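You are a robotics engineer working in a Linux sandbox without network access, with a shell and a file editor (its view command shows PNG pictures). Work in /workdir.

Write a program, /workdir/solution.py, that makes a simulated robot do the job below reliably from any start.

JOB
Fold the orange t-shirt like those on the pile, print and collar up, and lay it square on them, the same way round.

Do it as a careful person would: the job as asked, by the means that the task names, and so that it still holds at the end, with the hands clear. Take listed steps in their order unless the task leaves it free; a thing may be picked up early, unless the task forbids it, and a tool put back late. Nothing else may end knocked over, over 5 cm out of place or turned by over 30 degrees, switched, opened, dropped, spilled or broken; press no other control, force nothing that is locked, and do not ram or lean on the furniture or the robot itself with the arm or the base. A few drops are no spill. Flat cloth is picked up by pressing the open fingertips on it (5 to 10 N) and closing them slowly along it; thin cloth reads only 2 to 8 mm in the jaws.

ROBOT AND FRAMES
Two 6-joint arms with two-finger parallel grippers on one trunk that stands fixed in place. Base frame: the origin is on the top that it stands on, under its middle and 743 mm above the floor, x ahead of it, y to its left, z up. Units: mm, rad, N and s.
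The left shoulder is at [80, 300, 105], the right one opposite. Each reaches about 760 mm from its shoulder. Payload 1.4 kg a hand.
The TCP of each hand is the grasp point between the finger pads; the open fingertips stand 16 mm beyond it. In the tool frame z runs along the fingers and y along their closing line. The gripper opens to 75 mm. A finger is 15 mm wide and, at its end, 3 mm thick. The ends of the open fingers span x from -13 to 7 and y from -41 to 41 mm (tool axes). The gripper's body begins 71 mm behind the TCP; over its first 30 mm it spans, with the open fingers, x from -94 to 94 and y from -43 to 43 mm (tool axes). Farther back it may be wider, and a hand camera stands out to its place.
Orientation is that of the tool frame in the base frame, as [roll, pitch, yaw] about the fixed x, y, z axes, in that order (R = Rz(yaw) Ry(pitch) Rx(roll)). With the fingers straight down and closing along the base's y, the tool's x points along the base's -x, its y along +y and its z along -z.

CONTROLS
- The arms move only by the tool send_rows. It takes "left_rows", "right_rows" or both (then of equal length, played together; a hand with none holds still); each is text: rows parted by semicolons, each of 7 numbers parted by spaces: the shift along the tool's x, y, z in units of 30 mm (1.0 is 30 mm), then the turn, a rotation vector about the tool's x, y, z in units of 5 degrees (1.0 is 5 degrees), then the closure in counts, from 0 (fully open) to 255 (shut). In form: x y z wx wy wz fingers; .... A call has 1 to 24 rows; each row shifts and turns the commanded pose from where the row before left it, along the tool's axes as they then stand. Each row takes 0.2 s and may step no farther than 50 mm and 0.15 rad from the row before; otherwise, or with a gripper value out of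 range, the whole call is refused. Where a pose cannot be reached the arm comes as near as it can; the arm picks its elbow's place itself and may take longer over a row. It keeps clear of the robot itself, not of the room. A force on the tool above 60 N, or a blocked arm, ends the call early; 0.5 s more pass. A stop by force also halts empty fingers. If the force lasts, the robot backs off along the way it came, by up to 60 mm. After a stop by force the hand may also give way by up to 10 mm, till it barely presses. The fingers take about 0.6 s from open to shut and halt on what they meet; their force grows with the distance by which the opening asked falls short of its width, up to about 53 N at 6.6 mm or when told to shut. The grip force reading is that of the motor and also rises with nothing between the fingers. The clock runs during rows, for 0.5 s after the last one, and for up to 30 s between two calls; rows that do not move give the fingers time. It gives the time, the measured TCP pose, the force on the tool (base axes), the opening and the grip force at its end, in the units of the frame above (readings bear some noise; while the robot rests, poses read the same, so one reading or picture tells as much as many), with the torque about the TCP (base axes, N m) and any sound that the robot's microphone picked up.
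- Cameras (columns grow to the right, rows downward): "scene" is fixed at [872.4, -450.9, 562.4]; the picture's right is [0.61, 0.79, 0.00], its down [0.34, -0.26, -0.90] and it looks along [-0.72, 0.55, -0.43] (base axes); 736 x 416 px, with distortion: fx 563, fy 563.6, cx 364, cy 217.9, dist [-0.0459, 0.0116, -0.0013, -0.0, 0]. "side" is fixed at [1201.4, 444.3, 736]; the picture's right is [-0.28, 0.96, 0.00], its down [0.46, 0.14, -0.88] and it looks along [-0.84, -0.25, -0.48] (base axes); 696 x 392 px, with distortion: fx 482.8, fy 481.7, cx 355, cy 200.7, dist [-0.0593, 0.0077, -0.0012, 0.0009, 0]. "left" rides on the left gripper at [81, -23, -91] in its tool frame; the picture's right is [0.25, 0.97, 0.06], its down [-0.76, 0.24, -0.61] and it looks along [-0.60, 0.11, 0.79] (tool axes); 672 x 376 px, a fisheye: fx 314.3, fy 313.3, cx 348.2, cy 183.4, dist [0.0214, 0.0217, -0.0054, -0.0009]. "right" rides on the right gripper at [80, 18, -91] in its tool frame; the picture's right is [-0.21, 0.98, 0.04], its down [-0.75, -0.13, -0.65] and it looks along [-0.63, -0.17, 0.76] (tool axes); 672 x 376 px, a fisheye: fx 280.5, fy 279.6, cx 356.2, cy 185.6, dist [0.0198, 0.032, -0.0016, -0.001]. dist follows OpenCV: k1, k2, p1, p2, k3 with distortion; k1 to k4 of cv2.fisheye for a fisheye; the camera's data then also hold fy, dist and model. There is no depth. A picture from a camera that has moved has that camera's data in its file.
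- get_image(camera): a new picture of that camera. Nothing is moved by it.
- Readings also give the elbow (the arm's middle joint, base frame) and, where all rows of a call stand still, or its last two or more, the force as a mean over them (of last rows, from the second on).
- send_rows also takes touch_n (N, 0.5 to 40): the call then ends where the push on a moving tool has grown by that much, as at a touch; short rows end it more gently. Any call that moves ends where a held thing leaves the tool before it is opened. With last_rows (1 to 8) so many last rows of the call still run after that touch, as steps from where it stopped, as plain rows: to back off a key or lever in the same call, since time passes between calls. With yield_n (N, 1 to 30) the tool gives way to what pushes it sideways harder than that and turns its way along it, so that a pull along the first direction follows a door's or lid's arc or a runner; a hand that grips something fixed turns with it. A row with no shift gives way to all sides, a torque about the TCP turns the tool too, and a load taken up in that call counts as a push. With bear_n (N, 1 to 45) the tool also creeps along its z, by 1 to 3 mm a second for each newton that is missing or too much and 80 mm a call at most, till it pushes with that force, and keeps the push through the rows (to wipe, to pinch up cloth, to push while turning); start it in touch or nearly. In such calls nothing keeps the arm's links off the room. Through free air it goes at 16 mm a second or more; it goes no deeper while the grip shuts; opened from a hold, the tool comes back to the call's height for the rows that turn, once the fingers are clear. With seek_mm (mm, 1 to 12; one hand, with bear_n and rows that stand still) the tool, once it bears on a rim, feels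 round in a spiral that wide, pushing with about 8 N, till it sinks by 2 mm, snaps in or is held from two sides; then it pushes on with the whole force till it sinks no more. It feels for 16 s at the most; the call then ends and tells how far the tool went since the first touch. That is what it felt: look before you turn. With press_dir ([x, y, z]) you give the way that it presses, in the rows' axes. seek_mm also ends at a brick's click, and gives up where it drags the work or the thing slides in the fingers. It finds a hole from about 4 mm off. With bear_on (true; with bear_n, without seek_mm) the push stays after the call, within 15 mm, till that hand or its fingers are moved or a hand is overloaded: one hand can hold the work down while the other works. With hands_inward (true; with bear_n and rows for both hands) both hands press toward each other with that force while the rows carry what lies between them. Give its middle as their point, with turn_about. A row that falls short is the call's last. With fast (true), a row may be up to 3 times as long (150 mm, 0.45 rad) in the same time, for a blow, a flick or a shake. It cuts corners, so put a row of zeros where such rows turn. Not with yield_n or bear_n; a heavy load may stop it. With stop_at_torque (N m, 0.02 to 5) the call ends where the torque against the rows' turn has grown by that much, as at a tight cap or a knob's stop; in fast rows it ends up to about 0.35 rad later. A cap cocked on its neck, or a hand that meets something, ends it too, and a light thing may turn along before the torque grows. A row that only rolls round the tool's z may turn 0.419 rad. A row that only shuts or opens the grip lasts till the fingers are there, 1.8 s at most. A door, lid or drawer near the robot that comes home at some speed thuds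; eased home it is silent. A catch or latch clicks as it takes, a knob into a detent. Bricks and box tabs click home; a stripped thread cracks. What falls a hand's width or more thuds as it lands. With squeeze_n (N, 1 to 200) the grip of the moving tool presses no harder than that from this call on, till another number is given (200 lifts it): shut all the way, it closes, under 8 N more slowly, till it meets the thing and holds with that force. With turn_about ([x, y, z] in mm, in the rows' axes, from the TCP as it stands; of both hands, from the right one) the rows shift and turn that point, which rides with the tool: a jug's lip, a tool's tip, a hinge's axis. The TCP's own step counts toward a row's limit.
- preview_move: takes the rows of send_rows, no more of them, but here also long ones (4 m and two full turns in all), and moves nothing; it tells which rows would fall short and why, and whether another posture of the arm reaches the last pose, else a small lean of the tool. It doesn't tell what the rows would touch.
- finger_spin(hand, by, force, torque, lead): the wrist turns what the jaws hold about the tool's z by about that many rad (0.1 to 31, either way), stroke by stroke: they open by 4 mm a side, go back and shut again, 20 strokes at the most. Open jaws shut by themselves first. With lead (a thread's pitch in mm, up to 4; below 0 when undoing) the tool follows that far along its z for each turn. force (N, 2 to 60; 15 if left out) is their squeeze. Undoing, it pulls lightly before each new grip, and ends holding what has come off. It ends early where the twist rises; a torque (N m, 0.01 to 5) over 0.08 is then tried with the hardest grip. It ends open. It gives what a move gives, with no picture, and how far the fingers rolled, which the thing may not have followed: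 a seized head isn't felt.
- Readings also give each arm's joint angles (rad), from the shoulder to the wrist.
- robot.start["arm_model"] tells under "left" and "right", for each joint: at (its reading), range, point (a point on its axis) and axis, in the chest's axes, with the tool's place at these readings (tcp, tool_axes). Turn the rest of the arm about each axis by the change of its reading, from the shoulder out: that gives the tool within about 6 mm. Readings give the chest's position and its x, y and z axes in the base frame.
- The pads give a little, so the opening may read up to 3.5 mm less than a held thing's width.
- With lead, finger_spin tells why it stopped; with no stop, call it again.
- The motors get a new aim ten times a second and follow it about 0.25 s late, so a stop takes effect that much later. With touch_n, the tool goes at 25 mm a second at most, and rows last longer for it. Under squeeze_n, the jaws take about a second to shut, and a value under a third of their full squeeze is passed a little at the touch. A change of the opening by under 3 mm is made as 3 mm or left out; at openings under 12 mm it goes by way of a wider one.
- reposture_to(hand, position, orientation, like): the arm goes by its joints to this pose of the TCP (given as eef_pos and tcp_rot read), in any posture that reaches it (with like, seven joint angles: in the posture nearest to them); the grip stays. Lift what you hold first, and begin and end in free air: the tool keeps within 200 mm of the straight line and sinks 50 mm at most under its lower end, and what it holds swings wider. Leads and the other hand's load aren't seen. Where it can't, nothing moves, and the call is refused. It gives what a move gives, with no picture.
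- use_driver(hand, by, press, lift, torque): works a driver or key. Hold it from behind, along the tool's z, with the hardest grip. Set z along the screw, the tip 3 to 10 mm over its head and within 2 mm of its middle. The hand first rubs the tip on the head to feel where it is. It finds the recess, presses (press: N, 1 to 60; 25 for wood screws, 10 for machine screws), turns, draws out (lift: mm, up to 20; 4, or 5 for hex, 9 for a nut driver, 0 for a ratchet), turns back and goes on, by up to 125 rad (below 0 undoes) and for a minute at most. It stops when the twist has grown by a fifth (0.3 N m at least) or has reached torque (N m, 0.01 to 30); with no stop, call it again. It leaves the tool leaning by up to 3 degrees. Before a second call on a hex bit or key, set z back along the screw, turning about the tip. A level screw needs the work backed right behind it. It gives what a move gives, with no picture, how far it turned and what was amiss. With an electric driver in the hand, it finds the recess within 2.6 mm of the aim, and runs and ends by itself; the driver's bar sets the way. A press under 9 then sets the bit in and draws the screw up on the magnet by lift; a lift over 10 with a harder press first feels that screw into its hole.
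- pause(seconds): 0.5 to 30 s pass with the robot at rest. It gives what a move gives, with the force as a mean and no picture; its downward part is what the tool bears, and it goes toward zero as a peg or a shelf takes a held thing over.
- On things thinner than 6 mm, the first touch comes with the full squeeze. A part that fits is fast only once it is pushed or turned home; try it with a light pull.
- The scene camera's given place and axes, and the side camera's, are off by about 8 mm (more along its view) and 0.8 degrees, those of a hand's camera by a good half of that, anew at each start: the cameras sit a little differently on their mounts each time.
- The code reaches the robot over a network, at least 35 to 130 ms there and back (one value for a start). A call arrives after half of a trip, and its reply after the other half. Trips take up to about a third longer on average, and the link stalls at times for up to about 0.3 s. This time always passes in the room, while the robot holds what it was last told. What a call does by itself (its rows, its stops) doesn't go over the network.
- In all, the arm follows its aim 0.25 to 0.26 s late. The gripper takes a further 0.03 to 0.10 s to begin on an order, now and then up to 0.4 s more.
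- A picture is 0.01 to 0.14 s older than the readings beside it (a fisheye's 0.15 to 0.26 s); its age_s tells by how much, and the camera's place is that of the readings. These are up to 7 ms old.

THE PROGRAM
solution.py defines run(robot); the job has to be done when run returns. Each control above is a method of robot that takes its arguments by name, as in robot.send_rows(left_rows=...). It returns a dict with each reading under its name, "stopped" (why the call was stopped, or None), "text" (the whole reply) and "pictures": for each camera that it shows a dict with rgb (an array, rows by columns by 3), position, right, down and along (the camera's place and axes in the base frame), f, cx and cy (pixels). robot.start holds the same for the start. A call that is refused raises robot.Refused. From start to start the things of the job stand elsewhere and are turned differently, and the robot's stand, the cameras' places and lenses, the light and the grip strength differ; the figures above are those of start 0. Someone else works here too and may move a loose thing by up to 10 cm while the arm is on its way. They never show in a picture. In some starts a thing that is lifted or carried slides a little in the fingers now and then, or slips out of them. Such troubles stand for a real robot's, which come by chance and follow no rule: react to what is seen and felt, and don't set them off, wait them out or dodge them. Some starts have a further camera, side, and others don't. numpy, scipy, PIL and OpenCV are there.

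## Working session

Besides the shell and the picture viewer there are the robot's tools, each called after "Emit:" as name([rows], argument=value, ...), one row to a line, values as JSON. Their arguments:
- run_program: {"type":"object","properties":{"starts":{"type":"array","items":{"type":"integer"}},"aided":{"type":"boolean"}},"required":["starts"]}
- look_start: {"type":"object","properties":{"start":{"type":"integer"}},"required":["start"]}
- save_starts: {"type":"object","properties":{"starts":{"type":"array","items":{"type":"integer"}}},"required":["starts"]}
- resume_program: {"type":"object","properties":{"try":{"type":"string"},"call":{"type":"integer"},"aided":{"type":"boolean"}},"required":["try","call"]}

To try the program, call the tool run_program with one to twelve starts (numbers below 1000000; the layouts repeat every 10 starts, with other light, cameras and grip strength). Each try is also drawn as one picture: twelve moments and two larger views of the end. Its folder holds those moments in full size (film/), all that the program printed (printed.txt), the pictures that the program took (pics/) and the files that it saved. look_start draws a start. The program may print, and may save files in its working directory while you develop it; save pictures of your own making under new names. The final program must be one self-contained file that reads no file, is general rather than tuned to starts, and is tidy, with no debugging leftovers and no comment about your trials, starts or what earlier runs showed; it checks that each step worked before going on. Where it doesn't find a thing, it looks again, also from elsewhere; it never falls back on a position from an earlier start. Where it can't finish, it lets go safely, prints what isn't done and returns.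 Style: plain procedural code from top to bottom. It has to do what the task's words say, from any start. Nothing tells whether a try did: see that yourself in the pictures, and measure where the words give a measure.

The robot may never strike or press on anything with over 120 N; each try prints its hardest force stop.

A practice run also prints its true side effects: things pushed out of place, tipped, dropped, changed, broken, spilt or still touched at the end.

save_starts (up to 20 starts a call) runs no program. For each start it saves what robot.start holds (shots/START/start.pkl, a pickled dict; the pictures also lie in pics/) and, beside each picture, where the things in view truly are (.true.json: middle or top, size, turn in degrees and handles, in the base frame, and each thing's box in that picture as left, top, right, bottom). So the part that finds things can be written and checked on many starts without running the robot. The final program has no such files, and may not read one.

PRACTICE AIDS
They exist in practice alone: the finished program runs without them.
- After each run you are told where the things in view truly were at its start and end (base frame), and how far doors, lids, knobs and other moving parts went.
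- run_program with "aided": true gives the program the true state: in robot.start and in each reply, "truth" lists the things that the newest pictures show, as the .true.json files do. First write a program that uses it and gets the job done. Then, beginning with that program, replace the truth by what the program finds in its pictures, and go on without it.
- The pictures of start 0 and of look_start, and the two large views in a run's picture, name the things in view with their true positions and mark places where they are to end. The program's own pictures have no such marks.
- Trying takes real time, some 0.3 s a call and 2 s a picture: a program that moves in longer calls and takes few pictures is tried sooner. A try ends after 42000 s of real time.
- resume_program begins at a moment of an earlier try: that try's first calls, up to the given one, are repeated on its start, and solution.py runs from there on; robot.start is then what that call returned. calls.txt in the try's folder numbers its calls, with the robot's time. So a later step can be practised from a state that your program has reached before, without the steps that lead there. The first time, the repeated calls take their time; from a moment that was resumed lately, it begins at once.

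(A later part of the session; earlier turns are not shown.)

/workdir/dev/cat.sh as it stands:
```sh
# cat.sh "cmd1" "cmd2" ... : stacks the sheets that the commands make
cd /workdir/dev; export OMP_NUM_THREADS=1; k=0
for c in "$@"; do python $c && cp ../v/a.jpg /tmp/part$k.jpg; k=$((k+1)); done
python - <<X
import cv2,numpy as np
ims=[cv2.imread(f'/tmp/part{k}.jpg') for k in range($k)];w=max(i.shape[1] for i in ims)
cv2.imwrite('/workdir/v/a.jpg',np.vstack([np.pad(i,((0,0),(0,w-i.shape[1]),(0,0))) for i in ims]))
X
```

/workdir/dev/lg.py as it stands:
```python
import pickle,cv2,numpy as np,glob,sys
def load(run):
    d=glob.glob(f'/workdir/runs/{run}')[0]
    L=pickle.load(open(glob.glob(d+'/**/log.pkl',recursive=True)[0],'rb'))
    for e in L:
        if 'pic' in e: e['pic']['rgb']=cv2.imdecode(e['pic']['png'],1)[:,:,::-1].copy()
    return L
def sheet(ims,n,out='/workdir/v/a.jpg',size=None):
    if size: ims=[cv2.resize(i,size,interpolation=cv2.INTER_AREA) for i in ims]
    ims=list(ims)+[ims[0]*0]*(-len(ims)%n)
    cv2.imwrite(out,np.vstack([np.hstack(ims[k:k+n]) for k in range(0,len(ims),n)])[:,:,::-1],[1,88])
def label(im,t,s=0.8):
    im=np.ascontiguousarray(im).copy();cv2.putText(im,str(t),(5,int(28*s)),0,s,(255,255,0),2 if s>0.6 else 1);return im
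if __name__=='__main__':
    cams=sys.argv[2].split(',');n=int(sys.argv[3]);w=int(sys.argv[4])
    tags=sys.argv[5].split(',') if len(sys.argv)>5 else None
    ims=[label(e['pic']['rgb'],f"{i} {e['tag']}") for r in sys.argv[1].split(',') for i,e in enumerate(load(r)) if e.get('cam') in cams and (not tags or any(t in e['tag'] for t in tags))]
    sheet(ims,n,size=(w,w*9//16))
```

```bash
cd /workdir && cat src/d_find.py src/c_move.py
```

```text
# ---------------------------------------------------------------- finding the table, the shirt and the pile

PLAN = make_grid([350, 0], 900, 5.0)
OWN = make_grid([0, 0], 290, 2.0)
BOARD_RIM = 18.0

# Half the outline of a shirt, from the hem to the neck: along its length and across it, from the middle of its body.
HALF_SHIRT = np.array([[-200, 151], [30, 152], [17, 187], [102, 240], [149, 160], [190, 62], [201, 51], [191, 28], [188, 1]], float)
SHIRT = np.r_[HALF_SHIRT, HALF_SHIRT[::-1] * [1, -1]]


def spot(thing, local):
    """Base-frame places of points given along and across a thing."""
    ahead = heading(thing["angle"])
    return thing["centre"] + thing["scale"] * np.asarray(local, float) @ [ahead, left_of(ahead)]


def local_of(thing, xy):
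    ahead = heading(thing["angle"])
    return (np.asarray(xy) - thing["centre"]) @ np.column_stack([ahead, left_of(ahead)]) / thing["scale"]


def pose_of(thing):
    return np.r_[thing["centre"], thing["angle"]]


def moved(thing, pose):
    return {**thing, "centre": pose[:2], "angle": pose[2]}


def with_maps(thing, chart):
    """The thing with maps of its cloth and of its height in its own frame."""
    cloth, height = (sample(chart["grid"], chart[name], spot(thing, OWN["xy"])) for name in ("cloth", "height"))
    return {**thing, "chart": chart, "cloth": cloth > 0.5, "height": height}


def edge_from(thing, local, toward):
    """Where the cloth ends, going from a point of the thing in a direction; all in the thing's own frame."""
    ray = np.asarray(local, float) + np.arange(0, 260.0)[:, None] * unit(toward)
    outside = sample(OWN, thing["cloth"], ray) < 0.5
    return ray[outside.argmax() if outside.any() else -1]


def along_outline(corners, step):
    return np.vstack([np.linspace(a, b, int(np.linalg.norm(b - a) / step) + 1, endpoint=False) for a, b in zip(corners, np.roll(corners, -1, 0))])


def filled(grid, corners):
    cells = ((corners - grid["corner"]) / grid["step"])[:, ::-1]
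    return cv2.fillPoly(np.zeros(grid["xy"].shape[:2], np.uint8), [cells.round().astype(np.int32)], 1) > 0


def depth_in(mask, step):
    """How far each cell lies inside the mask; below zero outside it."""
    return step * np.where(mask, ndimage.distance_transform_edt(mask) - 0.5, 0.5 - ndimage.distance_transform_edt(~mask))


def joined_to(mask, seeds):
    labels = ndimage.label(mask)[0]
    return mask & np.isin(labels, labels[seeds & mask])


def steep_part(rig, view):
    return np.linalg.norm(PLAN["xy"] - view["place"][:2], axis=2) < 2.4 * (view["place"][2] - rig["table"])


def table_seen(rig, view):
    """The cells of the plan in which the view shows bare table top. Its colour is taken from around the cloth."""
    steep = steep_part(rig, view)
    cloth = morph((from_above(view, "cloth", PLAN, rig["table"]) > 0.5) & steep, cv2.MORPH_OPEN, 9)
    bare = (from_above(view, "bare", PLAN, rig["table"]) > 0.99) & steep
    redness, yellowness, brightness = tones(from_above(view, "rgb", PLAN, rig["table"]))
    greenness = yellowness - redness
    ring = morph(cloth, cv2.MORPH_DILATE, 12) & bare & (greenness > 0.12)
    if ring.sum() < 200:
        return np.zeros_like(bare)
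    red, yellow, bright, green = (np.median(layer[ring]) for layer in (redness, yellowness, brightness, greenness))
    table = bare & (redness < red + 0.1) & (yellowness > yellow - 0.2) & (greenness > 0.55 * green) & (np.abs(brightness - bright) < 0.5)
    return joined_to(morph(table, cv2.MORPH_OPEN, 1), ring)


def draw_plan(rig, views, known=False):
    """Notes where the views show table, cloth and other things, and from that the part of the room that has no walls.

    known: the cells that were free table before.
    """
    table = np.any([table_seen(rig, view) for view in views], 0)
    cloth, bare = (sum(from_above(view, layer, PLAN, rig["table"]) * steep_part(rig, view) for view in views) for layer in ("cloth", "bare"))
    rig["top"] = (known | table) & ~morph((bare > 1.9) & (cloth < 0.1) & ~table, cv2.MORPH_OPEN, 3)
    rig["cloth"] = cloth > 0.5 + bare
    balls = np.vstack([arm_balls(hand, q) for hand, q in rig["first"].items()])
    rims = balls[:, None, :2] + (balls[:, None, 3:] + 25) * heading(np.arange(16) * np.pi / 8).T
    inner = morph(morph(rig["top"] | morph(rig["cloth"], cv2.MORPH_OPEN, 12), cv2.MORPH_CLOSE, 8), cv2.MORPH_ERODE, 6)
    cameras = [view["place"][:2] for view in views]
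    rig["room"] = ConvexHull(np.vstack([*rims, PLAN["xy"][inner], cameras, *rig["fixed"].values()])).equations


def widest_patch(mask):
    """The middle of the widest patch in a mask of the plan, and half its width."""
    depth = depth_in(mask, PLAN["step"])
    deepest = joined_to(depth > depth.max() - 15, depth == depth.max())
    return PLAN["xy"][deepest].mean(0).astype(float), depth.max()


def nearer_hand(xy):
    return min(HANDS, key=lambda hand: np.linalg.norm(xy - BASE[hand]))


def look_around(rig, hand, centre, stands, z=0.0):
    """Views of a place. A stand gives the aim's and the camera's offsets (outward, sideways), the camera's height and the roll."""
    sign = 1.0 if rig["joints"][hand][5] + 0.001 * BASE[hand][1] > 0 else -1.0
    out = unit(centre - BASE[hand])
    axes = np.array([out, sign * left_of(out)])
    return [look(rig, hand, [*(centre + np.array(aim) @ axes), z], [*(centre + np.array(eye) @ axes), height], sign * roll)
            for aim, eye, height, roll in stands]


WIDE_STANDS = [((0, 90), (0, 70), 450, 1.9), ((0, -90), (0, -90), 450, 1.9)]
VARIED_STANDS = [((40, 50), (60, 120), 260, 1.2), ((60, 0), (-40, 0), 240, 0.0), ((-60, 0), (-120, 0), 240, -0.3),
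                 ((0, -50), (0, -120), 260, -1.2), ((0, -70), (0, -60), 420, -1.9), ((0, 90), (0, 80), 420, -1.9)]
NEAR_STANDS = [((0, 0), (-30, 95), 340, 1.9), ((0, 0), (-110, 0), 330, 1.9), ((0, 0), (10, -85), 340, 1.9)]


def survey(rig):
    """Finds the cloth, and calibrates both arms on its weave. Returns the views that were taken, and the cloth's middle."""
    start = rig["robot"].start
    views = [make_view({**rig, "reply": start}, camera, picture) for camera, picture in start["pictures"].items()]
    draw_plan(rig, views)
    searches = [np.array(xy, float) for xy in ((330, 80), (330, -80), (380, 330), (380, -330))]
    for attempt in range(7):
        centre, radius = widest_patch(rig["cloth"])
        if radius < (110 if attempt else 50):
            centre = searches[attempt % len(searches)]
        views += look_around(rig, nearer_hand(centre), centre, WIDE_STANDS)
        draw_plan(rig, views)
        centre, radius = widest_patch(rig["cloth"])
        if radius < 110:
            continue
        near = nearer_hand(centre)
        views = look_around(rig, OTHER[near], centre, WIDE_STANDS + VARIED_STANDS)
        views += look_around(rig, near, centre, WIDE_STANDS + VARIED_STANDS)
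        views += [take_view(rig, camera) for camera in rig["fixed"]]
        grid = make_grid(centre, 190, 1.4)
        marks = [weave_marks(rig, view, grid, CLOTH_TOP) for view in views]
        richest = np.argsort([-len(m["xy"]) for m in marks])[:2]
        pairs = {(min(i, j), max(i, j)) for i in range(len(views)) for j in (*richest, 0, 8, max(i - 1, 0)) if i != j}
        ties = [link for i, j in sorted(pairs) for link in tie(marks[i], marks[j], CLOTH_TOP, 1.5, 110)]
        if len(ties) >= 15:
            calibrate(rig, ties)
            if np.percentile([link["miss"] for link in ties], 90) < 1.3 and max(np.abs(v["play"] / PLAY_SPREAD).max() for v in views) < 4:
                draw_plan(rig, views)
                return views, widest_patch(rig["cloth"])[0]
        for flaws in rig["flaws"].values():
            flaws[:] = 0
        views = views[-4:]
    raise Unfinished("no shirt was found lying open on the table")


def fresh_map(rig, views, centre, half, height, top):
    """A map of cloth that is about `height` high, with the views first brought into agreement on it."""
    grid = make_grid(centre, min(half, 200), 1.3)
    marks = [weave_marks(rig, view, grid, height) for view in views]
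    ties = [link for a, b in itertools.combinations(marks, 2) for link in tie(a, b, height, min(2 * height - 8, 40), 30)]
    if ties:
        calibrate(rig, ties, play_only=True)
    return cloth_map(rig, views, centre, half, top)


def fit_outline(grid, depth, outline_of, x, extra=lambda x: []):
    """The values x, near the given ones, for which the points outline_of(x) lie best on the edge of a mask; and the misfit."""
    def misses(step):
        return np.r_[sample(grid, depth, outline_of(x + step - 100), -60), extra(x + step - 100)]

    for softness in (25, 4):
        fit = least_squares(misses, np.full(len(x), 100.0), loss="cauchy", f_scale=softness, diff_step=0.005, max_nfev=30)
        x = x + fit.x - 100
    return x, fit.cost


def fit_shirt(chart, sides, near=None):
    """Lays the outline of a shirt, folded in to about `sides` (right, left), on the map. near: the shirt as it was last known."""
    grid = chart["grid"]
    rim = along_outline(SHIRT, 6)
    rim = rim[(rim[:, 1] > sides[0] + 15) & (rim[:, 1] < sides[1] - 15)]
    creases = np.array([[v, side] for side in sides if abs(side) < 150 for v in range(-180, 170, 20)]).reshape(-1, 2)
    depth = depth_in(chart["cloth"], grid["step"])
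    middle = grid["xy"][joined_to(depth > 0.6 * depth.max(), depth == depth.max())].mean(0)

    def posed(x):
        return {"centre": x[:2], "angle": x[2] / 200, "scale": near["scale"] if near else 1 + x[3] / 200}

    def points(x):
        wider = np.sign(creases[:, 1]) * (x[3] + x[4] * creases[:, 0] / 200)
        return spot(posed(x), np.r_[rim, creases + np.outer(wider, [0, 1])])

    angles = near["angle"] + np.array([-0.5, 0, 0.5]) if near else np.arange(12) * np.pi / 6
    fits = [fit_outline(grid, depth, points, np.r_[middle, 200 * a, 0, 0], lambda x: 0.2 * x[3:]) for a in angles]
    shirt = posed(min(fits, key=lambda fit: fit[1])[0])
    outline = np.c_[SHIRT[:, 0], np.clip(SHIRT[:, 1], *sides)]
    inside = filled(grid, spot(shirt, outline))
    cloth = joined_to(ndimage.binary_fill_holes(morph(chart["cloth"], cv2.MORPH_OPEN, 2)), inside)
    return with_maps({**shirt, "sides": list(sides), "outline": outline, "covered": cloth[inside].mean()}, {**chart, "cloth": cloth})


def packet_outline(length, width):
    half = np.array([[-length / 2, width / 2], [length / 2 - 20, width / 2], [length / 2 - 6, 64], [length / 2, 50], [length / 2 - 7, 28], [length / 2 - 8, 1]])
    return np.r_[half, half[::-1] * [1, -1]]


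def fit_packet(chart, lowest):
    """The folded shirt in the map that rises over `lowest`, or None. Its collar lies at the end that the print leaves free."""
    grid, red = chart["grid"], chart["rgb"][..., 0]
    cloth = ndimage.binary_fill_holes(morph(chart["cloth"], cv2.MORPH_CLOSE, 4))
    depth = depth_in(ndimage.binary_fill_holes(morph(cloth & (chart["height"] > lowest), cv2.MORPH_CLOSE, 12)), grid["step"])
    if depth.max() < 45:
        return None
    core = joined_to(depth > 30, depth == depth.max())
    body = cloth & (depth_in(core, grid["step"]) > -75) & ~morph(cloth & (chart["height"] < lowest), cv2.MORPH_OPEN, 6)
    body = joined_to(morph(body, cv2.MORPH_OPEN, 3), core)
    depth = depth_in(body, grid["step"])
    ink = grid["xy"][(red < 0.76 * np.median(red[core])) & (depth > 15)]
    corners = len(packet_outline(1, 1))
    blend = np.array([np.eye(corners)[k] * t + np.eye(corners)[k - 1] * (1 - t) for k in range(corners)
                      for t in (np.linspace(0.15, 0.85, 16) if k in (0, 1, corners - 1) else [0.5])])

    def posed(x):
        return {"centre": x[:2], "angle": x[2] / 100, "scale": 1.0, "size": x[3:], "outline": packet_outline(*x[3:])}

    def print_area(x):
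        along, across = local_of(posed(x), ink).T
        return np.where((along < x[3] / 2 - 78) & (np.abs(across) < 62), 1, -2).sum() * grid["step"] ** 2

    fits = [fit_outline(grid, depth, lambda x: spot(posed(x), blend @ posed(x)["outline"]), np.r_[grid["xy"][core].mean(0), 100 * a, 195, 165])
            for a in np.arange(8) * np.pi / 4]
    x = min(fits, key=lambda fit: fit[1] - print_area(fit[0]))[0]
    beyond = (np.abs(local_of(posed(x), grid["xy"][body])) - x[3:] / 2).max()
    top, peak = np.percentile(chart["height"][core], [50, 95])
    return with_maps({**posed(x), "top": top, "peak": peak, "beyond": beyond, "print": print_area(x)}, {**chart, "cloth": body})


def pile_part(rig, grid, margin):
    """The cells of a grid that the pile covers, with a margin."""
    return (np.abs(local_of(rig["pile"], grid["xy"])) < rig["pile"]["size"] / 2 + margin).all(2)


def note_free(rig, thing):
    """Notes how far each place lies inside the part of the table that holds nothing but this thing."""
    under = sample(OWN, thing["cloth"], local_of(thing, PLAN["xy"])) > 0.5
    rig["free"] = depth_in(morph(rig["top"] | under, cv2.MORPH_CLOSE, 4) & ~pile_part(rig, PLAN, BOARD_RIM), PLAN["step"])


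def see_folded(rig, centre, height, lowest):
    """The folded shirt that lies about there and about so high, or None. The camera follows it if it lies aside."""
    for _ in range(3):
        views = look_around(rig, nearer_hand(centre), centre, NEAR_STANDS, height)
        chart = fresh_map(rig, views, centre, 190, height, height + 45)
        if lowest < 10:
            chart["cloth"] &= ~pile_part(rig, chart["grid"], 8)
            draw_plan(rig, views, rig["top"])
        packet = fit_packet(chart, lowest)
        if packet is None or np.linalg.norm(packet["centre"] - centre) < 45:
            break
        centre = packet["centre"]
    return packet


def find_pile(rig, views, shirt):
    """Notes the pile of folded shirts, which is looked for in these views first, and then all round the shirt."""
    aside = np.abs(local_of(shirt, PLAN["xy"]) / (np.abs(shirt["outline"]).max(0) - [0, 60])).max(2) > 1
    aside &= ~morph(filled(PLAN, spot(shirt, shirt["outline"])), cv2.MORPH_DILATE, 4)
    for search in (None, (600, 300), (600, -300), (480, 560), (480, -560), (650, 0)):
        if search:
            views = look_around(rig, nearer_hand(search), np.array(search, float), WIDE_STANDS)
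        cloth, bare = (sum(from_above(view, layer, PLAN, rig["table"] + 45) for view in views) for layer in ("cloth", "bare"))
        centre, radius = widest_patch(morph(cloth > 0.5 + bare, cv2.MORPH_CLOSE, 4) & aside & (np.linalg.norm(PLAN["xy"], axis=2) < 950))
        pile = see_folded(rig, centre, 48, 28) if radius > 35 else None
        if pile and pile["print"] > 1500 and 130 < pile["size"][1] < pile["size"][0] < 240:
            rig["pile"] = pile
            return
    raise Unfinished("the pile of folded shirts was not found")


def see_shirt(rig, shirt):
    """The shirt as it lies now, near where it was thought to be."""
    for _ in range(3):
        views = [view for hand in HANDS for view in look_around(rig, hand, shirt["centre"], WIDE_STANDS)]
        folds = sum(abs(side) < 150 for side in shirt["sides"])
        chart = fresh_map(rig, views, shirt["centre"], 300, 8 + 5 * folds, 55)
        chart["cloth"] &= ~pile_part(rig, chart["grid"], 8)
        before, shirt = shirt["centre"], fit_shirt(chart, shirt["sides"], shirt)
        if np.linalg.norm(shirt["centre"] - before) < 50:
            break
    draw_plan(rig, views, rig["top"])
    note_free(rig, shirt)
    return shirt


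def see_packet(rig, packet):
    """The folded shirt as it lies on the table now, near where it was thought to be."""
    packet = see_folded(rig, packet["centre"], 30, 3) or see_folded(rig, packet["centre"] + [-40, 0], 30, 3)
    if packet is None:
        raise Unfinished("the folded shirt was lost from sight")
    note_free(rig, packet)
    return packet


def find_things(rig):
    """Finds the table, the pile and the shirt. Returns the shirt."""
    views, centre = survey(rig)
    high = [view for view in views if view["camera"] in HANDS and view["place"][2] > 350]
    shirt = fit_shirt(cloth_map(rig, high[:2] + high[-2:], centre, 300, 40), (-300, 300))
    find_pile(rig, views, shirt)
    return see_shirt(rig, shirt)


# ---------------------------------------------------------------- moving the arms

PARKED = np.array([0.0, 0.0, 1.65, 1.35, 0.0, 0.0])
TRAVEL_HEIGHT = 115.0


def settle(rig, hand):
    """Makes the arm's command agree with where it stands, so that rows start from a known pose."""
    reply = rig["reply"]
    rig["joints"][hand] = read_joints(reply, hand)
    rig["unsettled"].discard(hand)
    try:
        rig["reply"] = rig["robot"].reposture_to(hand=hand, position=list(reply[hand + "_eef_pos"]), orientation=list(reply[hand + "_tcp_rot"]))
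    except rig["robot"].Refused:
        print("The %s arm goes on from its readings." % hand)


def rows_text(hand, q, way):
    """Rows that lead the tool from the motor angles q through the (motor angles, opening) entries of a way."""
    p, R = forward(hand, q)
    rows = []
    for q, opening in way:
        p1, R1 = forward(hand, q)
        step = [*(R.T @ (p1 - p) / 30), *(np.degrees(turn_of(R.T @ R1)) / 5)]
        rows.append(" ".join("%.5f" % v for v in step) + " %d" % round(np.clip(255 * (1 - opening / 75), 0, 255)))
        p, R = p1, R1
    return ";".join(rows)


def stride(hand, a, b):
    """The length of the move from the motor angles a to b, in full rows, by its quickest part."""
    poses = [forward(hand, a + t * (b - a)) for t in np.linspace(0, 1, 7)]
    return 6 * max(max(np.linalg.norm(p1 - p) / 50, np.linalg.norm(turn_of(R.T @ R1)) / 0.15) for (p, R), (p1, R1) in zip(poses, poses[1:]))


def follow(rig, ways, pace=0.9):
    """Plays ways of equal length on one or both hands. Tells whether they ran to their end."""
    for hand in [hand for hand in ways if hand in rig["unsettled"] and rig["reply"][hand + "_eef_pos"][2] > 70]:
        settle(rig, hand)
    fine = {hand: [(rig["joints"][hand], rig["opening"][hand])] for hand in ways}
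    for entries in zip(*ways.values()):
        count = int(max(stride(hand, fine[hand][-1][0], q) for hand, (q, _) in zip(ways, entries)) / pace) + 1
        for hand, (q, opening) in zip(ways, entries):
            last = fine[hand][-1][0]
            fine[hand] += [(last + (q - last) * (k + 1) / count, opening) for k in range(count)]
    for first in range(1, len(next(iter(fine.values()))), 24):
        parts = {hand: way[first:first + 24] for hand, way in fine.items()}
        rows = {hand + "_rows": rows_text(hand, rig["joints"][hand], part) for hand, part in parts.items()}
        rig["reply"] = reply = rig["robot"].send_rows(**rows, **({"fast": True} if pace > 1 else {}))
        short = dict(re.findall(r"(left|right) hand out of reach[^:]*: row (\d+)", reply["text"]))
        for hand, part in parts.items():
            rig["joints"][hand], rig["opening"][hand] = part[min([len(part), *map(int, short.values())]) - 1]
            if reply["stopped"] or hand in short:
                rig["joints"][hand] = read_joints(reply, hand)
        if reply["stopped"] or short:
            rig["unsettled"].update(ways)
            return False
    return True


def within_reach(rig, ways):
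    """Whether the robot would let the arms take these motor angles, one after the other."""
    rows = {}
    for hand, way in ways.items():
        q = rig["joints"][hand]
        rows[hand + "_rows"] = rows_text(hand, q, [(q, 40.0) for q in [*np.linspace(q, way[0], 9)[1:-1], *way]])
    try:
        text = rig["robot"].preview_move(**rows)["text"]
    except rig["robot"].Refused:
        return True
    return all(int(row) < 8 for listed in re.findall(r"fall short: row ([\d, ]+)", text) for row in listed.split(","))


def free_way(rig, goals):
    """The least gap on the way to these motor angles, when all joints turn together."""
    return min(clearance({hand: q + t * (goals.get(hand, q) - q) for hand, q in rig["joints"].items()}) for t in np.linspace(0.1, 1, 10))


def lifted_way(rig, hand, goal, opening):
    """A way to these motor angles on which the fingertips stay over what stands on the table."""
    start = rig["joints"][hand]
    ends = [tip_pose(rig, hand, q)[0] for q in (start, goal)]
    way = []
    for t in (0.12, 0.35, 0.65, 0.9):
        q = start + t * (goal - start)
        tip, R = tip_pose(rig, hand, q)
        floor = min([rig["table"] + TRAVEL_HEIGHT] + [end[2] + np.linalg.norm((tip - end)[:2]) for end in ends])
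        way.append((q if tip[2] >= floor else joints_for(rig, hand, np.r_[tip[:2], floor], R, q), opening))
    return way + [(goal, opening)]


def travel(rig, goals, openings=None):
    """Moves empty hands through free air: together if they keep clear of each other, else in turn or by way of parking."""
    parking = [{hand: parked(rig, hand)} for hand in HANDS]
    singles = [{hand: q} for hand, q in goals.items()]
    plans = [[goals], singles, singles[::-1], parking + singles, parking[::-1] + singles, parking + singles[::-1], parking[::-1] + singles[::-1]]
    needed = min(15.0, clearance(rig["joints"]) - 3, clearance({**rig["joints"], **goals}) - 3)
    for plan in plans:
        states = itertools.accumulate(plan, lambda joints, stage: {**joints, **stage}, initial=rig["joints"])
        if all(free_way({"joints": joints}, stage) > needed for joints, stage in zip(states, plan)):
            break
    else:
        raise Unfinished("the arms are in each other's way")
    for stage in plan:
        ways = {hand: lifted_way(rig, hand, q, (openings or {}).get(hand, 0.0)) for hand, q in stage.items()}
        if not follow(rig, ways, pace=2.0):
            return False
    return True


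def apart(rig, joints):
    """Motor angles near the given ones at which the hands stand farther from each other, if they are close."""
    if gap(*(arm_balls(hand, q) for hand, q in joints.items())) > 50:
        return joints
    poses = {hand: tip_pose(rig, hand, q) for hand, q in joints.items()}
    return {hand: joints_for(rig, hand, tip + 70 * unit(tip - poses[OTHER[hand]][0]) + 25 * UP, R, joints[hand]) for hand, (tip, R) in poses.items()}


def step_apart(rig):
    return follow(rig, {hand: [(q, rig["opening"][hand])] for hand, q in apart(rig, rig["joints"]).items()})


def room_gap(rig, balls):
    """How far the balls stay inside the part of the room that is known to be free of walls."""
    return -(balls[..., :2] @ rig["room"][:, :2].T + rig["room"][:, 2] + balls[..., 3:]).max((-1, -2))


def rolling_gap(rig, hand, q):
    """The same for the arm and all that its camera sweeps when the hand rolls."""
    balls = arm_balls(hand, q)
    return room_gap(rig, np.r_[balls, [[*balls[HAND.start, :3], 140]]])


def parked(rig, hand):
    """The arm drawn in, and turned away from a wall if there may be one."""
    for bearing in np.linspace(0, -0.5 * np.sign(BASE[hand][1]), 11):
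        q = np.r_[bearing, PARKED[1:5], rig["joints"][hand][5]]
        if rolling_gap(rig, hand, q) > 0:
            break
    return q


def view_joints(rig, hand, target, eye, roll):
    """Motor angles that bring the hand's camera near the place `eye`, with the target in the part that the fingers leave free."""
    others = np.r_[MAST_BALLS, arm_balls(OTHER[hand], parked(rig, OTHER[hand]))]

    def misses(q):
        place, axes = camera_pose(rig, hand, q)
        ray = unit(axes.T @ (target - place))
        balls = arm_balls(hand, q)
        room = min(gap(balls, others) - 40, gap(balls[HAND], balls[UPPER_ARM]) - 30, rolling_gap(rig, hand, q),
                   (balls[HAND, 2] - balls[HAND, 3]).min() - TRAVEL_HEIGHT)
        return np.r_[(place - eye) / [200, 200, 70], 2 * ray[0], 4 * (ray[1] + 0.32), 2 * (q[5] - roll), min(room, 0) / 5]

    low = np.maximum(Q_LOW + 0.05, [-9, 0, 0.6, -9, -9, -9])
    guess = np.clip([angle_of(eye[:2] - BASE[hand]) / 2, 0.3, 1.2, 1.3, 0, roll], low + 0.01, Q_HIGH - 0.06)
    return least_squares(misses, guess, bounds=(low, Q_HIGH - 0.03), max_nfev=25, ftol=1e-3).x


def look(rig, hand, target, eye, roll):
    """A view of the target by this hand's camera, with the other arm parked."""
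    goals = {hand: view_joints(rig, hand, np.asarray(target, float), np.asarray(eye, float), roll), OTHER[hand]: parked(rig, OTHER[hand])}
    if not travel(rig, goals) and not travel(rig, goals):
        raise Unfinished("the %s arm is blocked" % hand)
    rig["reply"] = rig["robot"].pause(seconds=0.5)
    return take_view(rig, hand)


def make_rig(robot):
    reply = robot.start
    fixed = {camera: np.array(picture["position"][:2]) for camera, picture in reply.get("pictures", {}).items() if camera not in HANDS}
    joints = {hand: read_joints(reply, hand) for hand in HANDS}
    return {"robot": robot, "reply": reply, "first": dict(joints), "joints": joints, "unsettled": set(HANDS), "fixed": fixed,
            "opening": {hand: reply[hand + "_gripper_width"] for hand in HANDS}, "mount": {}, "orange": {}, "table": -5.0,
            "flaws": {**{hand: np.zeros(45) for hand in HANDS}, **{camera: np.zeros(6) for camera in fixed}}}
```

```bash
cd /workdir && cat src/g_stack.py dev/w.py dev/e9.py dev/mk.py; wc dev/spy.py; cat dev/spy.py
```

```text
# ---------------------------------------------------------------- carrying the folded shirt to the pile

def scoop_pose(rig, hold, packet, back, height, opening):
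    """Fingertips and tool axes, with the lower finger so far short of its place under the packet, and so high over the table."""
    out = packet["angle"] + hold["out"]
    R = turn(np.r_[left_of(heading(out)), 0] * K["tilt"]) @ tool_axes(out + hold["flip"])
    lower = np.r_[spot(packet, hold["at"]) + back * heading(out), rig["table"] + 3 + height]
    return lower + R[:, 1] * np.sign(R[2, 1]) * opening / 2, R


def choose_hold(rig, packet):
    """The hand, and the way in which it takes the packet from one side, that suit the pile's place best."""
    pile = rig["pile"]
    cleared = {**rig, "free": depth_in(morph((rig["free"] > 0) | pile_part(rig, PLAN, BOARD_RIM + 15), cv2.MORPH_CLOSE, 4), PLAN["step"])}
    stops = [(-K["over"], K["high"], 0), (-K["over"], 40, 0), (0, 12, 0), (K["depth"] + 15, 0, 60)]

    def cost(hold):
        tips, axes = map(np.array, zip(*(scoop_pose(rig, hold, pile, back, pile["top"] + height, opening) for back, height, opening in stops)))
        q = inverse(hold["hand"], tips, axes)
        return ((overreach(q, 0.03) / [0.15, 0.1, 0.05, 0.15]) ** 2).sum() + 0.3 * crowding(cleared, arm_balls(hold["hand"], q)).sum() + 4 * hold["skew"] ** 2

    holds = [{"hand": hand, "side": side, "flip": flip, "skew": skew, "out": side * (np.pi / 2 - skew),
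              "at": np.array([K["clamp"] - 30 * skew, side * (packet["size"][1] / 2 - K["depth"] * np.cos(skew))])}
             for hand, side, flip, skew in itertools.product(HANDS, (1, -1), (0, np.pi), K["skews"])]
    for hold in holds: hold["cost"] = cost(hold)
    return min(holds, key=cost)


def scoop_grips(rig, hold, packet):
    """The grip that slides one finger under the packet, and the other hand's, which keeps the packet from sliding off."""
    poses = [scoop_pose(rig, hold, packet, *stop) for stop in ((K["depth"] + 25, 20, 75), (40, 20, 75), (0, 20, 75), (0, 80, 0))]
    under = make_grip([tip for tip, _ in poses], 75, (poses[0][1][None], np.zeros(1)))
    at = np.r_[spot(packet, (0, -hold["side"] * (packet["size"][1] / 2 - 25))), rig["table"] + 16]
    return [{**under, "hand": hold["hand"]}, make_grip([at], 70, pinch_axes(packet["angle"], (-0.5, 0, 0.5)))][:1 + K["pin"]]


def scoop_way(rig, hold, packet, stops, force=0.0):
    """A way through stops that each give the arguments of scoop_pose."""
    hand = hold["hand"]
    return [(pressing(hand, joints_for(rig, hand, *scoop_pose(rig, hold, packet, *stop), level=300), force), stop[2]) for stop in stops]


def scoop(rig, hold, packet, plan):
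    """Slides one finger under the packet and shuts the other on it. Tells whether the whole packet is held."""
    hand, other, start = hold["hand"], OTHER[hold["hand"]], K["depth"] + 25
    down = scoop_way(rig, hold, packet, [(start, height, 75) for height in (70, 40, 18, 6)])
    goals, openings = {hand: down[0][0]}, {hand: 75}
    if K["pin"]:
        pin = [(joints_for(rig, other, plan[other]["tips"][0] + height * UP, plan[other]["R"], level=300), 70) for height in (110, 50, 20, 0)]
        goals[other], openings[other] = pin[0]
    approach(rig, goals, openings)
    if K["pin"]:
        follow(rig, {other: pin})
    follow(rig, {hand: down + scoop_way(rig, hold, packet, [(back, 0, 75) for back in (start + 0.1, *np.linspace(start, 0, 13))], 2.0)})
    if K["pin"]:
        follow(rig, {other: pin[::-1]})
    follow(rig, {hand: scoop_way(rig, hold, packet, [(0, z, max(w, K["width"])) for z, w in ((4, 60), (9, 45), (14, 30), (18, 15), (20, 0), (20.1, 0), (20.2, 0))])})
    return rig["reply"][hand + "_gripper_width"] > 5


def carry(rig, hold, packet):
    """Lifts the packet and carries it flat to over the pile."""
    hand, pile = hold["hand"], rig["pile"]
    height = pile["top"] + K["high"]
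    travel(rig, {OTHER[hand]: parked(rig, OTHER[hand])})
    way = scoop_way(rig, hold, packet, [(0, 60, K["width"]), (0, height, K["width"])])
    for q in np.linspace(way[-1][0], scoop_way(rig, hold, pile, [(-K["over"], height, K["width"])])[0][0], 11)[1:]:
        tip, R = tip_pose(rig, hand, q)
        passing = {"centre": tip[:2], "angle": angle_of(-R[:, 2]) - hold["out"], "scale": 0.0}
        way += scoop_way(rig, hold, passing, [(0, height, K["width"])])
    return follow(rig, {hand: way}, 0.7)


def lay(rig, hold):
    """Lowers the packet on the pile, a little beyond its place, draws it back there, and slides the finger out."""
    hand, pile, top = hold["hand"], rig["pile"], rig["pile"]["top"]
    over, w = K["over"], K["width"]
    follow(rig, {hand: scoop_way(rig, hold, pile, [(-over, top + 70, w), (-over, top + 42, w), (-over / 2, top + 24, w), (0, top + 12, w)])}, 0.5)
    stops = [(0, 6, 25), (0, 2, 45), (0, 0, 60), (20, 0, 60), (45, 0, 60), (70, 0, 60), (K["depth"] + 20, 0, 60), (K["depth"] + 20, 80, 60)]
    follow(rig, {hand: scoop_way(rig, hold, pile, [(back, top + height, opening) for back, height, opening in stops])})


def stack(rig, packet):
    hold = choose_hold(rig, packet)
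    packet, plan = make_room(rig, packet, lambda placed: scoop_grips(rig, hold, placed), see_packet)
    scoop(rig, hold, packet, plan)
    carry(rig, hold, packet)
    lay(rig, hold)
    return see_folded(rig, rig["pile"]["centre"], rig["pile"]["top"] + 28, rig["pile"]["top"] + 3)

def bare(t): return {k: v for k, v in t.items() if k != 'chart'}
def brief(t): return t and '(%d,%d) %d' % (*t['centre'], np.degrees(wrap(t['angle']))) + ''.join(' %s %s' % (k, np.round(t[k], 2)) for k in ('scale', 'covered', 'size', 'top', 'peak', 'beyond', 'print') if k in t)
def mark(rig, tag, **more):
    rig['reply'] = rig['robot'].pause(seconds=0.5)
    if 'pile' in rig: rig['pile'] = bare(rig['pile'])
    checkpoint(rig, tag, **{k: bare(v) for k, v in more.items()}); LOG[-1]['clock'] = rig['reply']['clock']
def hook(name, before=None, after=None):
    f = globals()[name]
    def g(*a, **k):
        if before: before(*a, **k)
        r = f(*a, **k)
        if after: after(r, *a, **k)
        return r
    globals()[name] = g
STAGE = ['flat']
def stage(n): STAGE[0] = TAG[0] = n
def saw(s, rig, *a):
    if not s: return print('saw nothing')
    keep_map(s['chart'], STAGE[0], [spot(s, s['outline'])] + ([spot(rig['pile'], rig['pile']['outline'])[[0, 1, -2, -1]]] if STAGE[0] == 'laid' else [])); say(rig, STAGE[0] + ' seen', []); print('   ', brief(s))
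    if 'sides' in s: print('    edges', [[int(edge_from(s, (v, 0), (0, d))[1]) for v in (-180, -100, 0, 80, 150)] for d in (-1, 1)])
def chosen(p, rig, plans, limit):
    print('choose %.1f limit %.1f' % (plans[0][0], limit), p and ([round(c, 1) for c, x in plans if x is p], {h: (g['tips'][0][:2].round(), g['R'][:, 1], g['R'][:, 2]) for h, g in p.items()}))
hook('see_shirt', after=saw); hook('see_folded', after=saw); hook('choose', after=chosen)
hook('find_pile', lambda *a: stage('pile'), lambda *a: stage('flat'))
hook('best_place', after=lambda r, *a: print('best place %.1f' % r[0], brief(r[1])[:16]))
hook('slide', lambda *a: stage('slid'), lambda r, rig, *a: print('slide', r))
hook('pinch', after=lambda r, rig, plan: say(rig, 'pinch %s' % r, plan))
hook('lead', after=lambda r, rig, plan, *a: (say(rig, 'lead %s' % r, plan), snap(rig, 'lead', ['scene', 'side']) if P.get('pics') else 0))
hook('fold', lambda *a: stage('fold'))
hook('choose_hold', after=lambda r, *a: print('hold', r))
hook('scoop', lambda rig, h, p, *a: mark(rig, 'scoop', packet=p), lambda r, rig, h, *a: (say(rig, 'scooped', [h['hand']]), snap(rig, 'scooped', [h['hand'], 'scene', 'side'])))
hook('carry', after=lambda r, rig, h, *a: (say(rig, 'above', [h['hand']]), snap(rig, 'above', [h['hand'], 'scene', 'side'])))
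hook('lay', after=lambda r, rig, h, *a: (say(rig, 'laid', [h['hand']]), stage('laid')))
hook('fold_sides', lambda rig, s: mark(rig, 'flat', shirt=s))
hook('fold_half', lambda rig, s: mark(rig, 'strip', shirt=s))
hook('stack', lambda rig, p: mark(rig, 'packet', packet=p))

def main(rig):
    pop_variant(); K.update(P)
    stack(rig, fold_half(rig, fold_sides(rig, find_things(rig))))
    travel(rig, {h: parked(rig, h) for h in HANDS})
import sys,glob,json,os,pickle,zlib,base64
keys={tuple(int(round(v)) for v in json.load(open(f))['position']):int(f.split('/')[3]) for f in glob.glob('/workdir/shots/*/pics/000_scene.json')}
text=''.join(open(f).read() for f in sorted(glob.glob('/workdir/src/*.py')))
names=[a for a in sys.argv[1:] if '=' not in a];o=dict(a.split('=',1) for a in sys.argv[1:] if '=' in a)
if names:
    text+=''.join(open(f'/workdir/dev/{n}.py').read() for n in ['spy']+names)+f'\nKEYS={keys}\n'
    cks=[]
    for c in filter(None,o.pop('ck','').split(',')):
        run,tag=c.split(':');L=pickle.load(open(f'/workdir/runs/{run}/log.pkl','rb'))
        i=[k for k,e in enumerate(L) if 'state' in e and tag in (e['tag'],str(e['call']))][-1]
        th={t['name']:t for e in L[:i] for t in sorted(e.get('truth') or [],key=lambda t:t['centre'][2])}
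        cks.append({'clock':[e['reply']['clock'] for e in L[:i] if 'reply' in e][-1],**L[i],'truth':th})
    text+='CKS=%r\nP=%r\n'%(base64.b85encode(zlib.compress(pickle.dumps(cks))),{k:eval(v) for k,v in o.items()})
open('/workdir/solution.py','w').write(text)
  72  397 3843 dev/spy.py


import time, pickle, builtins
T0 = time.time()
LOG = []
TAG = ['']
TRUTH = {}
def print(*a):
    with open('dbg.txt', 'a') as f: builtins.print(*a, file=f)
np.set_printoptions(precision=2, suppress=True, linewidth=200)
class Spy:
    def __init__(s, robot):
        s.r = robot; s.start = robot.start; s.Refused = robot.Refused; s.last = robot.start; s.n = 0
        s.note(s.start)
        for c, p in s.start.get('pictures', {}).items(): s.keep(c, p, s.start)
    def note(s, r):
        for t in sorted(r.get('truth') or [], key=lambda t: t['centre'][2]): TRUTH[t['name']] = t
    def keep(s, c, p, r):
        p = dict(p); p['png'] = cv2.imencode('.jpg', np.asarray(p.pop('rgb'))[:, :, ::-1], [1, 97, cv2.IMWRITE_JPEG_SAMPLING_FACTOR, cv2.IMWRITE_JPEG_SAMPLING_FACTOR_444])[1]
        e = dict(tag=TAG[0], cam=c, pic=p, truth=r.get('truth'), call=s.n, reply={k: v for k, v in s.last.items() if k not in ('pictures', 'text', 'truth')})
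        LOG.append(e)
    def __getattr__(s, name):
        def call(**k):
            r = getattr(s.r, name)(**k); s.n += 1; s.note(r)
            if name == 'get_image': s.keep(k['camera'], r['pictures'][k['camera']], r)
            elif name != 'preview_move':
                s.last = r
                notes = [l for l in r['text'].split('\n') if not l.startswith(('left_', 'right_', 'chest', 'clock')) and 'allow a turn' not in l]
                if (notes and name == 'send_rows') or r['stopped']: print('NOTE', s.n, name, r['stopped'], notes)
            return r
        return call
def dump(rig=None):
    if rig: LOG.append(dict(tag='rig', rig={k: v for k, v in rig.items() if k in ('flaws', 'mount', 'orange', 'table', 'fixed')}))
    pickle.dump(LOG, open('log.pkl', 'wb'))
def snap(rig, tag, cams=('scene', 'side')):
    old = TAG[0]; TAG[0] = tag
    for c in cams:
        try: rig['robot'].get_image(camera=c)
        except Exception as e: print('no pic', c)
    TAG[0] = old
def say(rig, tag, hands=HANDS):
    r = rig['reply']; TAG[0] = tag
    print('== %s call %d clock %.1f real %.0f' % (tag, rig['robot'].n, r['clock'], time.time() - T0))
    for h in hands:
        q = read_joints(r, h); tip = tip_pose(rig, h, q)[0]
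        print('   ', h, tip.round(1), 'off', (tip - tip_pose(rig, h, rig['joints'][h])[0]).round(1), 'q', q, 'F', r[h + '_ft_force'], 'w', r[h + '_gripper_width'])
def variant(robot):
    return KEYS.get(tuple(np.round(robot.start['pictures']['scene']['position']).astype(int).tolist()), -1)
def run(robot):
    rig = make_rig(Spy(robot))
    try: main(rig)
    except Exception:
        import traceback; print(traceback.format_exc()); builtins.print(traceback.format_exc()[-150:])
    dump(rig)
def keep_map(chart, tag, lines=()):
    LOG.append(dict(tag=tag, map=dict(corner=chart['grid']['corner'], step=chart['grid']['step'], cloth=np.packbits(chart['cloth']), height=chart['height'].astype('u1'),
        rgb=cv2.imencode('.jpg', chart['rgb'].astype('u1'), [1, 92])[1]), lines=[np.array(l) for l in lines], things=dict(TRUTH)))
def checkpoint(rig, tag, **more):
    import copy
    st = {k: copy.deepcopy(v) for k, v in rig.items() if k not in ('robot', 'reply')}
    LOG.append(dict(tag=tag, call=rig['robot'].n, state=st, more=more)); print('CHECKPOINT', tag, rig['robot'].n)
def restore(rig):
    import zlib, base64
    cks = pickle.loads(zlib.decompress(base64.b85decode(CKS)))
    ck = min(cks, key=lambda c: abs(c['clock'] - rig['reply']['clock']))
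    rig.update(ck['state']); TRUTH.update(ck['truth']); print('restored', ck['tag'], ck['call'], P)
    return ck['more']
def pop_variant():
    import fcntl
    with open('/workdir/dev/queue.txt', 'r+') as f:
        fcntl.flock(f, fcntl.LOCK_EX); lines = f.read().split('\n'); f.seek(0); f.truncate(); f.write('\n'.join(lines[1:]))
    P.update(eval('dict(%s)' % lines[0])); print('variant', P)
```

```bash
cd /workdir/dev && cat crop.py fin.py maps.py | head -90; ls ../runs | tail -8
```

```text
import sys
from off import *
# crop.py RUN:starts tags ncols width : crops of fixed cameras around the shirt's true place, hand cameras whole
run,starts=sys.argv[1].split(':');tags=sys.argv[2].split(',');n=int(sys.argv[3]);w=int(sys.argv[4]);cams=sys.argv[5].split(',') if len(sys.argv)>5 else ['left','right','scene','side']
half=float(sys.argv[6]) if len(sys.argv)>6 else 190
ims=[]
for s in starts.split(','):
    last=None
    for e in load(f'{run}_start{s}'):
        for t in e.get('truth') or []:
            if t['name'].startswith('orange'): last=np.array(t['centre'],float)
        if 'pic' in e and e['cam'] in cams and any(e['tag']==t or (t[-1]=='*' and e['tag'].startswith(t[:-1])) for t in tags):
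            p=e['pic'];im=p['rgb']
            if e['cam'] not in HANDS:
                v={'lens':p,'place':np.array(p['position'],float),'axes':np.column_stack([p['right'],p['down'],p['along']])}
                u,vv=project(v,last[None]);r=half*p['f']/np.linalg.norm(last-v['place']);k=w/2/r
                im=cv2.warpAffine(im,np.array([[k,0,w/2-k*u[0]],[0,k,w*.35-k*vv[0]]]),(w,int(w*.7)),flags=cv2.INTER_CUBIC)
            else:
                m=int((im.shape[1]-im.shape[0]/.7)/2);im=cv2.resize(im[:,m:-m],(w,int(w*.7)),interpolation=cv2.INTER_AREA)
            ims.append(label(im,f"{s} {e['tag']}",.55))
sheet(ims,n)
import sys
from lg import *
# fin.py RUN_startN,... ncols : last hand-camera views, cropped
ims=[]
for r in sys.argv[1].split(','):
    L=[e for e in load(r) if e.get('cam') in ('left','right') and e['tag'].startswith(sys.argv[3] if len(sys.argv)>3 else 'laid')]
    for e in [L[k] for k in map(int,(sys.argv[4] if len(sys.argv)>4 else '0,1,2').split(',')) if k<len(L)]:
        ims.append(label(cv2.resize(e['pic']['rgb'][:260,200:500],(330,286)),r.replace('_start',':'),.55))
sheet(ims,int(sys.argv[2]))
import sys,cv2,numpy as np
from lg import load,sheet,label
def draw(e,name,w,top=60,half=None):
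    m=e['map'];rgb=cv2.imdecode(m['rgb'],1);n=len(rgb);cloth=np.unpackbits(m['cloth'])[:n*n].reshape(n,n)
    for l in e['lines']:
        p=((l.reshape(-1,2)-m['corner'])/m['step'])[:,::-1].round().astype('i4')
        if len(p)==1: cv2.circle(rgb,tuple(p[0].tolist()),3,(0,255,255),-1)
        else: cv2.polylines(rgb,[p],True,(0,255,255),1)
    hm=(cv2.applyColorMap(np.clip(m['height']*255./top,0,255).astype('u1'),cv2.COLORMAP_TURBO)[:,:,::-1]*cloth[...,None]).astype('u1')
    k=max(0,int(n/2-half/m['step'])) if half else 0
    f=lambda i:cv2.resize(np.ascontiguousarray(i[::-1,::-1][k:n-k,k:n-k]),(w,w),interpolation=cv2.INTER_AREA)
    return label(f(rgb),name+' '+e['tag'],.55),f(hm)
if __name__=='__main__':
    run,starts=sys.argv[1].split(':');n=int(sys.argv[2]);w=int(sys.argv[3]);tags=sys.argv[4].split(',') if len(sys.argv)>4 and sys.argv[4] else None
    o=dict(a.split('=') for a in sys.argv[5:]);ims=[]
    for s in starts.split(','):
        for e in load(f'{run}_start{s}'):
            if 'map' in e and (not tags or any(t in e['tag'] for t in tags)):
                a,b=draw(e,s,w,float(o.get('top',60)),float(o.get('half',0)));ims.append(np.vstack([a,b]) if o.get('h','1')=='1' else a)
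    sheet(ims,n,o.get('out','/workdir/v/a.jpg'))
031_start28
032_start21
033_start21
034_start28
035_start21
036_start24
037_start21
038_start18
```

```bash
cd /workdir/dev && bash -f cat.sh "python crop.py 036:24 x* 6 300 scene,side 230" "python crop.py 037:21 x* 6 300 scene,side 230" "python crop.py 038:18 x* 6 300 scene,side 230"
```

```text
python3.13: can't open file '/workdir/dev/python': [Errno 2] No such file or directory
python3.13: can't open file '/workdir/dev/python': [Errno 2] No such file or directory
python3.13: can't open file '/workdir/dev/python': [Errno 2] No such file or directory
```

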